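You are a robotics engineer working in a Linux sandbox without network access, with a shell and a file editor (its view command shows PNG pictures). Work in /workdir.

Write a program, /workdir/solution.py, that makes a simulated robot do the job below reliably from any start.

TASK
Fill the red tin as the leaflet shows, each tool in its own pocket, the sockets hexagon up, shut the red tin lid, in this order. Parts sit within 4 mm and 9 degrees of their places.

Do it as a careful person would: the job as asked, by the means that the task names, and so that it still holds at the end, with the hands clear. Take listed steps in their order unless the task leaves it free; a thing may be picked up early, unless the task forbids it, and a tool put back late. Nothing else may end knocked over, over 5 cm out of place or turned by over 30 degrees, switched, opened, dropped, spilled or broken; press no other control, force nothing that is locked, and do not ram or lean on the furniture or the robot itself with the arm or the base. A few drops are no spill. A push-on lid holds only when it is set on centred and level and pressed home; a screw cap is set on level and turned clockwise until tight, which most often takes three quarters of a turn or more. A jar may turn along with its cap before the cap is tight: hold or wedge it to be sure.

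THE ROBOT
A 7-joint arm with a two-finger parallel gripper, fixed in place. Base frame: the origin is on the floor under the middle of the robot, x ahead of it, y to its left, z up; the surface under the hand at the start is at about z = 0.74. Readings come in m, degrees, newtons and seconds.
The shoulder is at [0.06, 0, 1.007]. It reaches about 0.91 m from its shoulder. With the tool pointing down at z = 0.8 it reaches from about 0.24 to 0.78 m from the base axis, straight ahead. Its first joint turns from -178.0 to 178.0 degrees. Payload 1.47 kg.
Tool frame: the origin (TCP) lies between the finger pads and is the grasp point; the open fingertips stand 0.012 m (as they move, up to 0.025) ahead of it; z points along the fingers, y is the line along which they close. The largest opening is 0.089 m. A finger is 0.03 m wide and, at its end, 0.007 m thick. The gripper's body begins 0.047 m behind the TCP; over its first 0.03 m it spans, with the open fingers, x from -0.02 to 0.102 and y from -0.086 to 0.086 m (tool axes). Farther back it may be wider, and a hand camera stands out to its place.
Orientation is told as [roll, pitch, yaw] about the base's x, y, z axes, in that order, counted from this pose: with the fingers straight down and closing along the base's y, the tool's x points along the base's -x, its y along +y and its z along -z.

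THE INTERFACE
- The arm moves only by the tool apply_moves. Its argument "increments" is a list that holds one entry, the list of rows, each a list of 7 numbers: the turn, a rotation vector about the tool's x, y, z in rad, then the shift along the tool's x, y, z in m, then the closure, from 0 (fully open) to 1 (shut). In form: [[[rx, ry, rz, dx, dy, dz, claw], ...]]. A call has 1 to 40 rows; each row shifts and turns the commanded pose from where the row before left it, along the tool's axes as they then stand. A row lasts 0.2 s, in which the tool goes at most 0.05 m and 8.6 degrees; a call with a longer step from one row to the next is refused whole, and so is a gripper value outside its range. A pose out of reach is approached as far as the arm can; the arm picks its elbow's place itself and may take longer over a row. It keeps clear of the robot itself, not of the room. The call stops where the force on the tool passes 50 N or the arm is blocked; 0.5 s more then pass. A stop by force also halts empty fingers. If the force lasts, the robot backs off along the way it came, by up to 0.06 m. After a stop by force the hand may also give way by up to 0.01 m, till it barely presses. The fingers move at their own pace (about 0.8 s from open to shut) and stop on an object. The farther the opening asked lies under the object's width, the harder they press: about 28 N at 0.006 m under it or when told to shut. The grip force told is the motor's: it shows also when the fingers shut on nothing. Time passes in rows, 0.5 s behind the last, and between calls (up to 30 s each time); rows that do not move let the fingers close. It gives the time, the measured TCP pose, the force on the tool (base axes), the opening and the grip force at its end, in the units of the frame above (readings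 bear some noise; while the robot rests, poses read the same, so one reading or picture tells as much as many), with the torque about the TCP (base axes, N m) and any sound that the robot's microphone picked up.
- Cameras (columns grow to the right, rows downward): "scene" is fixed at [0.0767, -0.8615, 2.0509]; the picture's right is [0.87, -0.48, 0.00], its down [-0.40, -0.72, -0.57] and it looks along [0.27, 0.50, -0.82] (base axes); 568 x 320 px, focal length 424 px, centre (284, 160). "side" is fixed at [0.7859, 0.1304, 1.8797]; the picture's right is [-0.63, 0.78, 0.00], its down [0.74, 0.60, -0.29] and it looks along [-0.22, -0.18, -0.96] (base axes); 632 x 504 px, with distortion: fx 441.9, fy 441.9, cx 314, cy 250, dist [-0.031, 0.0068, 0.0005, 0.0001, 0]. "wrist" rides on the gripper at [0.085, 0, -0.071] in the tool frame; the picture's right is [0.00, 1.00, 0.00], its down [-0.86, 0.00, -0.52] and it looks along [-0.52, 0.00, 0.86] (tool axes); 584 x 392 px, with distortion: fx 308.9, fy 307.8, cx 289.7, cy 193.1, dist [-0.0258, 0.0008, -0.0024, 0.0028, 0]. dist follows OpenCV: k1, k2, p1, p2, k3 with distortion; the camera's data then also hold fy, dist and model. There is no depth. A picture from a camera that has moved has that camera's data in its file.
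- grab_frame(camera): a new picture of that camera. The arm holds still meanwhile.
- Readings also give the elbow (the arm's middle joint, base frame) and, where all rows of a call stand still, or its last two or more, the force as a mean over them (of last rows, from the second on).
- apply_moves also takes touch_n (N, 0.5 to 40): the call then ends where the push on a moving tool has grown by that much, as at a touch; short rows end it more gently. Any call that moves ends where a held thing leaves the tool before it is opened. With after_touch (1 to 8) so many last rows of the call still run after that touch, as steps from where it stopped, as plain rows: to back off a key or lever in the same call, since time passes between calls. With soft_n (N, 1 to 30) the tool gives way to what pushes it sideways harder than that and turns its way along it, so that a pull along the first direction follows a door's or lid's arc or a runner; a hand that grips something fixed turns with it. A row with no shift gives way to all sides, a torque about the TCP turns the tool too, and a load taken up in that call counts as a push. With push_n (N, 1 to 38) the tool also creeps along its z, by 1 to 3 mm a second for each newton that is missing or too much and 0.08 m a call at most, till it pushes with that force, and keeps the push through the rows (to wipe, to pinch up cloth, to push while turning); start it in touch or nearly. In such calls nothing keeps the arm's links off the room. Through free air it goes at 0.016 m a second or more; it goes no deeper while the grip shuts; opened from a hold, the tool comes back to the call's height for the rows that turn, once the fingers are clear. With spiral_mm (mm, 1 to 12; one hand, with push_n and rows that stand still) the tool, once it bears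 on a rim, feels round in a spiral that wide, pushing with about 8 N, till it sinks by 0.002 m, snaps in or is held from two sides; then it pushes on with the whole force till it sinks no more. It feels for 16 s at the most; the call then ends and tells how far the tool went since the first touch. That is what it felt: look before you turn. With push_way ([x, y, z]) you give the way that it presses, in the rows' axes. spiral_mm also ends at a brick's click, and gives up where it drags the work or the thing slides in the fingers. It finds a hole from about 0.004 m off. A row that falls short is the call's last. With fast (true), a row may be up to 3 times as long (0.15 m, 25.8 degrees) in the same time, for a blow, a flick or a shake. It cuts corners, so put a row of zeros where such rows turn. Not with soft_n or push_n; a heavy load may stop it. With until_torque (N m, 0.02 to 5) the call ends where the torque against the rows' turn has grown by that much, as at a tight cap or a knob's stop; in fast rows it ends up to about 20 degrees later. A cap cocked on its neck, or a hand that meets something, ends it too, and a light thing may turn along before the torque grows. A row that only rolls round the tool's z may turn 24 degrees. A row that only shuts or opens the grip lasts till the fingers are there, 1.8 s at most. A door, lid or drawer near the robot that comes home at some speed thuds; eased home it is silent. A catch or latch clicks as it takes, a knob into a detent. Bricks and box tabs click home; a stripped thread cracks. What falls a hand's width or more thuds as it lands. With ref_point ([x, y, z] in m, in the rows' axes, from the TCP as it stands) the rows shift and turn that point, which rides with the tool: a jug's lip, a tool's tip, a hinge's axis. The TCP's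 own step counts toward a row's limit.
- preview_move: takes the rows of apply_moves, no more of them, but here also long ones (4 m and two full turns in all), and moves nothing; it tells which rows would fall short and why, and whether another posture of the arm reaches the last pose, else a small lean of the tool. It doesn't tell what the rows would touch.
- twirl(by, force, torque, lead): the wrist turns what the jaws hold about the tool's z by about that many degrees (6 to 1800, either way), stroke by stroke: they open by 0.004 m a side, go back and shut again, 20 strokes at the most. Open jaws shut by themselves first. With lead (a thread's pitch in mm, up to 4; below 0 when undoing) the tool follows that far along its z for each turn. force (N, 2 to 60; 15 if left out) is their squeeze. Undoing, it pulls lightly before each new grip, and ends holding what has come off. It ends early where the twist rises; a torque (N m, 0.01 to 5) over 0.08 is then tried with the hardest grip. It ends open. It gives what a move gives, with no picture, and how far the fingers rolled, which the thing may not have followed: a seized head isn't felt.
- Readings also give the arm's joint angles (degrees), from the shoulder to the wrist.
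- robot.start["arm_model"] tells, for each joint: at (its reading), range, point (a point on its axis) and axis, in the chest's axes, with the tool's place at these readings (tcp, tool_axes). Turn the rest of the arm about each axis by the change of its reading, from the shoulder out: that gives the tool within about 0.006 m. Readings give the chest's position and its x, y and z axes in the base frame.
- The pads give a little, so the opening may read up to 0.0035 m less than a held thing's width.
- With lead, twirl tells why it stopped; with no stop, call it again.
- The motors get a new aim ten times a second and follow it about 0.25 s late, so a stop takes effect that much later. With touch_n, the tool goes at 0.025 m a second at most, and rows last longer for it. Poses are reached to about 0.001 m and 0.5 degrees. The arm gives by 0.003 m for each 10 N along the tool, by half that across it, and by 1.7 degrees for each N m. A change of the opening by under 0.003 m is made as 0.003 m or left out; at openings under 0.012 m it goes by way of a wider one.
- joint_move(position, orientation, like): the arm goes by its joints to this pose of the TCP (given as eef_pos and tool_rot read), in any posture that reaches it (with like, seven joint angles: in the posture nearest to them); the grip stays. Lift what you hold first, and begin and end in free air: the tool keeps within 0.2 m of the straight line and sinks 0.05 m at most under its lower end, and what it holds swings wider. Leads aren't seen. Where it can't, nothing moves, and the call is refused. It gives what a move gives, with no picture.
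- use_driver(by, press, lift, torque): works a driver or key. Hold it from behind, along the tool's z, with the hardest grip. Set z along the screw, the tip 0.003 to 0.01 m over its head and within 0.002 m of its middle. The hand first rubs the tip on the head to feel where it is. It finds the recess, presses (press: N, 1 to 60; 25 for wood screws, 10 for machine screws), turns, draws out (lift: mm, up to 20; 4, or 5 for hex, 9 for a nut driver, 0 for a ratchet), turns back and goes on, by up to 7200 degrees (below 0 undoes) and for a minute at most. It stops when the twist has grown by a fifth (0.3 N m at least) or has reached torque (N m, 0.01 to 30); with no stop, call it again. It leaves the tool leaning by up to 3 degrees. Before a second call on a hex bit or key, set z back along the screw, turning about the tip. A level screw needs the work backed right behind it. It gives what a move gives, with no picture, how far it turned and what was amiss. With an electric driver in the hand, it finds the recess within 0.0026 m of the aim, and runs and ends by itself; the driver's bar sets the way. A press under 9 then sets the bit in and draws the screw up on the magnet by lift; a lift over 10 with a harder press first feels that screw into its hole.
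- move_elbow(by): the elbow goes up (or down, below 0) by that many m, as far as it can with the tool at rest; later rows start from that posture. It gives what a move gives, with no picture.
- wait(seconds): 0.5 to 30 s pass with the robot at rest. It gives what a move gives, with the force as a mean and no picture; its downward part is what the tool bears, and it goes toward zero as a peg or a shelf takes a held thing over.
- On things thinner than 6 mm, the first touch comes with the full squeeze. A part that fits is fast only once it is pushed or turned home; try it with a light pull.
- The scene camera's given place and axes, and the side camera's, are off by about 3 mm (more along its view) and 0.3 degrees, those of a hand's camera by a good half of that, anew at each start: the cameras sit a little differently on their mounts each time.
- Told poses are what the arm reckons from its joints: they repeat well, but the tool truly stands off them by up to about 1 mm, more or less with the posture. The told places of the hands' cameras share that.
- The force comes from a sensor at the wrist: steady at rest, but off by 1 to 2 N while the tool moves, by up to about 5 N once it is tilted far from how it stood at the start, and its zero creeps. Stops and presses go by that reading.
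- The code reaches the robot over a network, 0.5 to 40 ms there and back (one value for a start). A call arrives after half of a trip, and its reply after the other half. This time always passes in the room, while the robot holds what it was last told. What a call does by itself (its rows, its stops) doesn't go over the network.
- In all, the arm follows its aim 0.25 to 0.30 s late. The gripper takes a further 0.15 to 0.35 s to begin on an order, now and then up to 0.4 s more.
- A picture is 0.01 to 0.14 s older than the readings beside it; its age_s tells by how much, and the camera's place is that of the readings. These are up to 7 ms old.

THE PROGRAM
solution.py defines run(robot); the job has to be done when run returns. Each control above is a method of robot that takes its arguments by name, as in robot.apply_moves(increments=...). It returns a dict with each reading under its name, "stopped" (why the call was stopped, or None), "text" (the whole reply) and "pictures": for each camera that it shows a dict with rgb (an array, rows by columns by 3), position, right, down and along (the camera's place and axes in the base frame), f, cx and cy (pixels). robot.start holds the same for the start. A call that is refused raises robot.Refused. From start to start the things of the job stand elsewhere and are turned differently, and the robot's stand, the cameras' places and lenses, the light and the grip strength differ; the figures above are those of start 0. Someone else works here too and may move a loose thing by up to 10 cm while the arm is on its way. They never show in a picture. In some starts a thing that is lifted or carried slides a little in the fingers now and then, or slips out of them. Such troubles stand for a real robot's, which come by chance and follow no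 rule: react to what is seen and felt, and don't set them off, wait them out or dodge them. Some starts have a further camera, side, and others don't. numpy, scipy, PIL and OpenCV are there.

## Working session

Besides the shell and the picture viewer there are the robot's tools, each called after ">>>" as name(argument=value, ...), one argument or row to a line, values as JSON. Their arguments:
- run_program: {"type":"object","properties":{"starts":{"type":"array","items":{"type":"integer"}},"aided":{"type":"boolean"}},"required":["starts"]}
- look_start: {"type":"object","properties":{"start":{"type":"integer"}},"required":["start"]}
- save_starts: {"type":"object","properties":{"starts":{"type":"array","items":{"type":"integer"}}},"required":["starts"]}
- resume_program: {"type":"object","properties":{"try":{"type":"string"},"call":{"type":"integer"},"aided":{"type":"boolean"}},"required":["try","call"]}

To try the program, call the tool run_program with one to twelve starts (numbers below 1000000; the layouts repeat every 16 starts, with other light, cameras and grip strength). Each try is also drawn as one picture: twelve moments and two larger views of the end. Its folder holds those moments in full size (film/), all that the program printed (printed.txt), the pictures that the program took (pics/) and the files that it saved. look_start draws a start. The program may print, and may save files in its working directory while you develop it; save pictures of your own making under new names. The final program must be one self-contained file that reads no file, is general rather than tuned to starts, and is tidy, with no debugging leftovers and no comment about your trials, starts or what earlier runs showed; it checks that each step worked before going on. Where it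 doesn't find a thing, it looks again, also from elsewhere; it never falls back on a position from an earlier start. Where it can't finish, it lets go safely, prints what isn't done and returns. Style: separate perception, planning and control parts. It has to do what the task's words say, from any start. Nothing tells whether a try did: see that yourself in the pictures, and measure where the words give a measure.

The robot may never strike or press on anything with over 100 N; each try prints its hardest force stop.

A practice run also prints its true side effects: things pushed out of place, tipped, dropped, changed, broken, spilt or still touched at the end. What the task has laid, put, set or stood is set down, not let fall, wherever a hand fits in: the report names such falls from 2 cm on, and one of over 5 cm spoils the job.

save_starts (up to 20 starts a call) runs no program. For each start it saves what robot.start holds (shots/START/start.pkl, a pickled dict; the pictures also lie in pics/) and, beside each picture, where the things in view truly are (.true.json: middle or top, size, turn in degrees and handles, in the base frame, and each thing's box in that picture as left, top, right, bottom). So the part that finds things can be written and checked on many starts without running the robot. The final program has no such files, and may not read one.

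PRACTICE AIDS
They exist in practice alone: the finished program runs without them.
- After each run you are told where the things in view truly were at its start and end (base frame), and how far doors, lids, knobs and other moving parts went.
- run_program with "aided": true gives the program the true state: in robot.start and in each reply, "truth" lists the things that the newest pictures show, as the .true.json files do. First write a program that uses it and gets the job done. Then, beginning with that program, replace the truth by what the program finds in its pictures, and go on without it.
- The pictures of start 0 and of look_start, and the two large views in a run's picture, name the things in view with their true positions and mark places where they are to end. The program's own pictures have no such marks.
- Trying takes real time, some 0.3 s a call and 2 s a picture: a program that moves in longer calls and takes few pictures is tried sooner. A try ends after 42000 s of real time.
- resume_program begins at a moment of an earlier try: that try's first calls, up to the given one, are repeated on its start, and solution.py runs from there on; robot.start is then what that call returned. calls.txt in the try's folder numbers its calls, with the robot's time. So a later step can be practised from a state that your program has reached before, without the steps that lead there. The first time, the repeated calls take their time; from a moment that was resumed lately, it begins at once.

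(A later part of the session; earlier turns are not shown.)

View /tmp/s214.png

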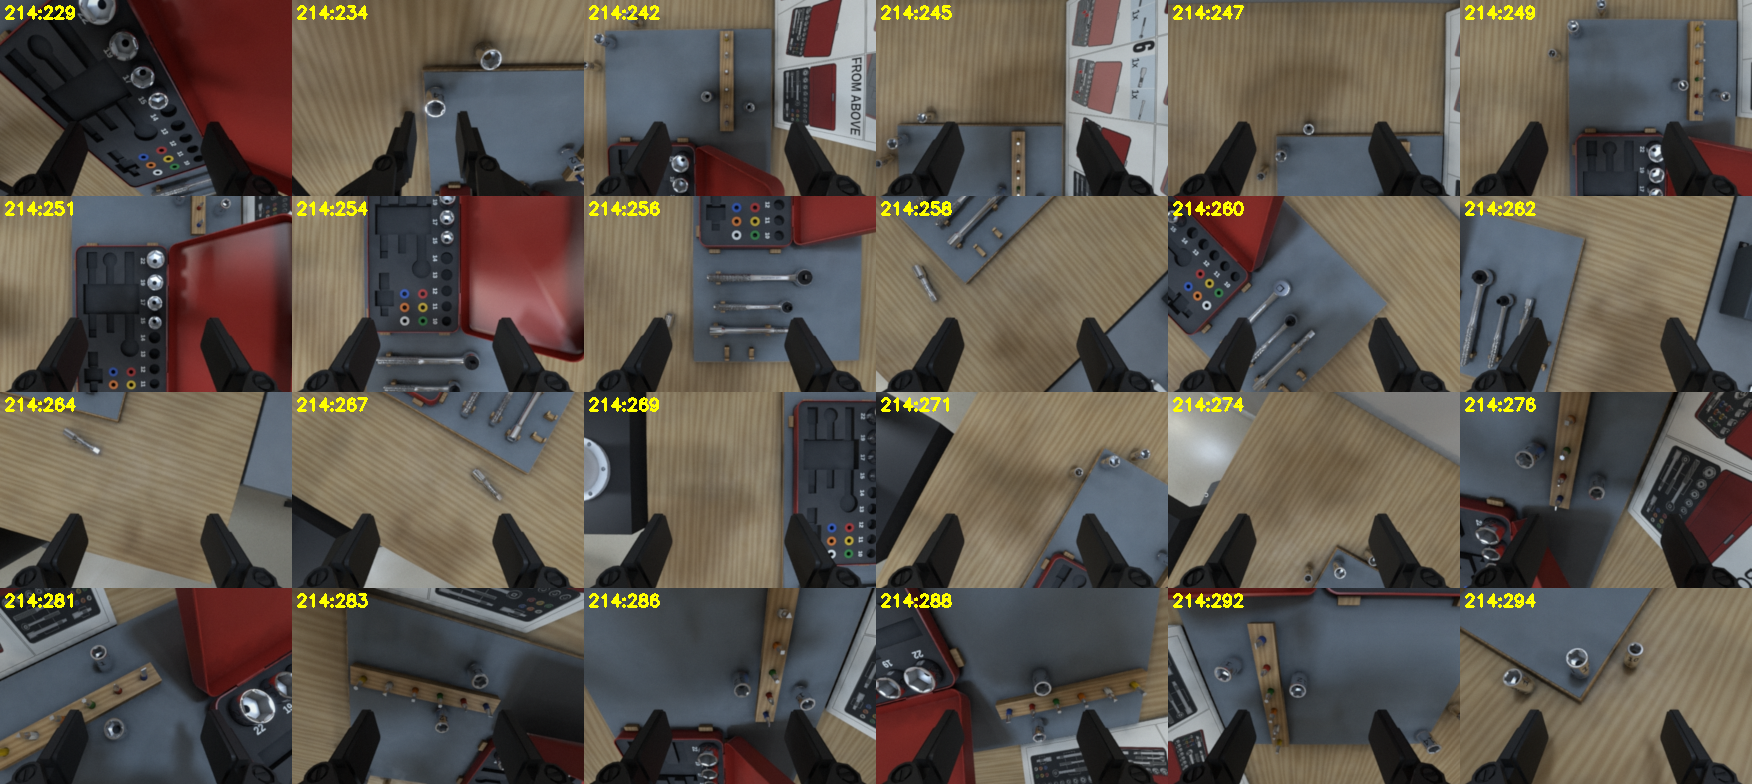

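View /tmp/s219.png

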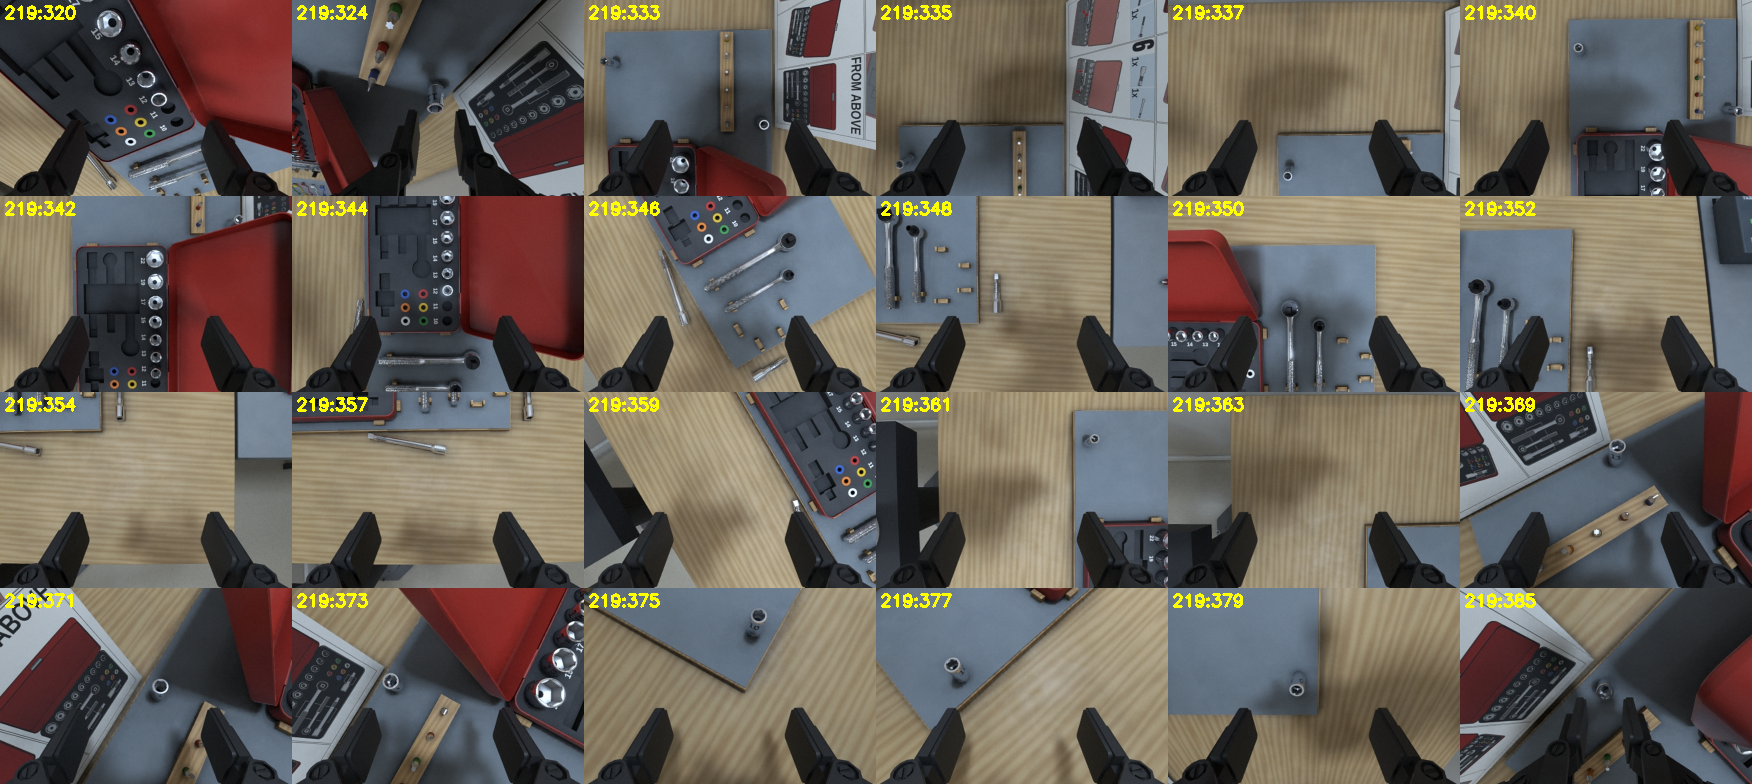

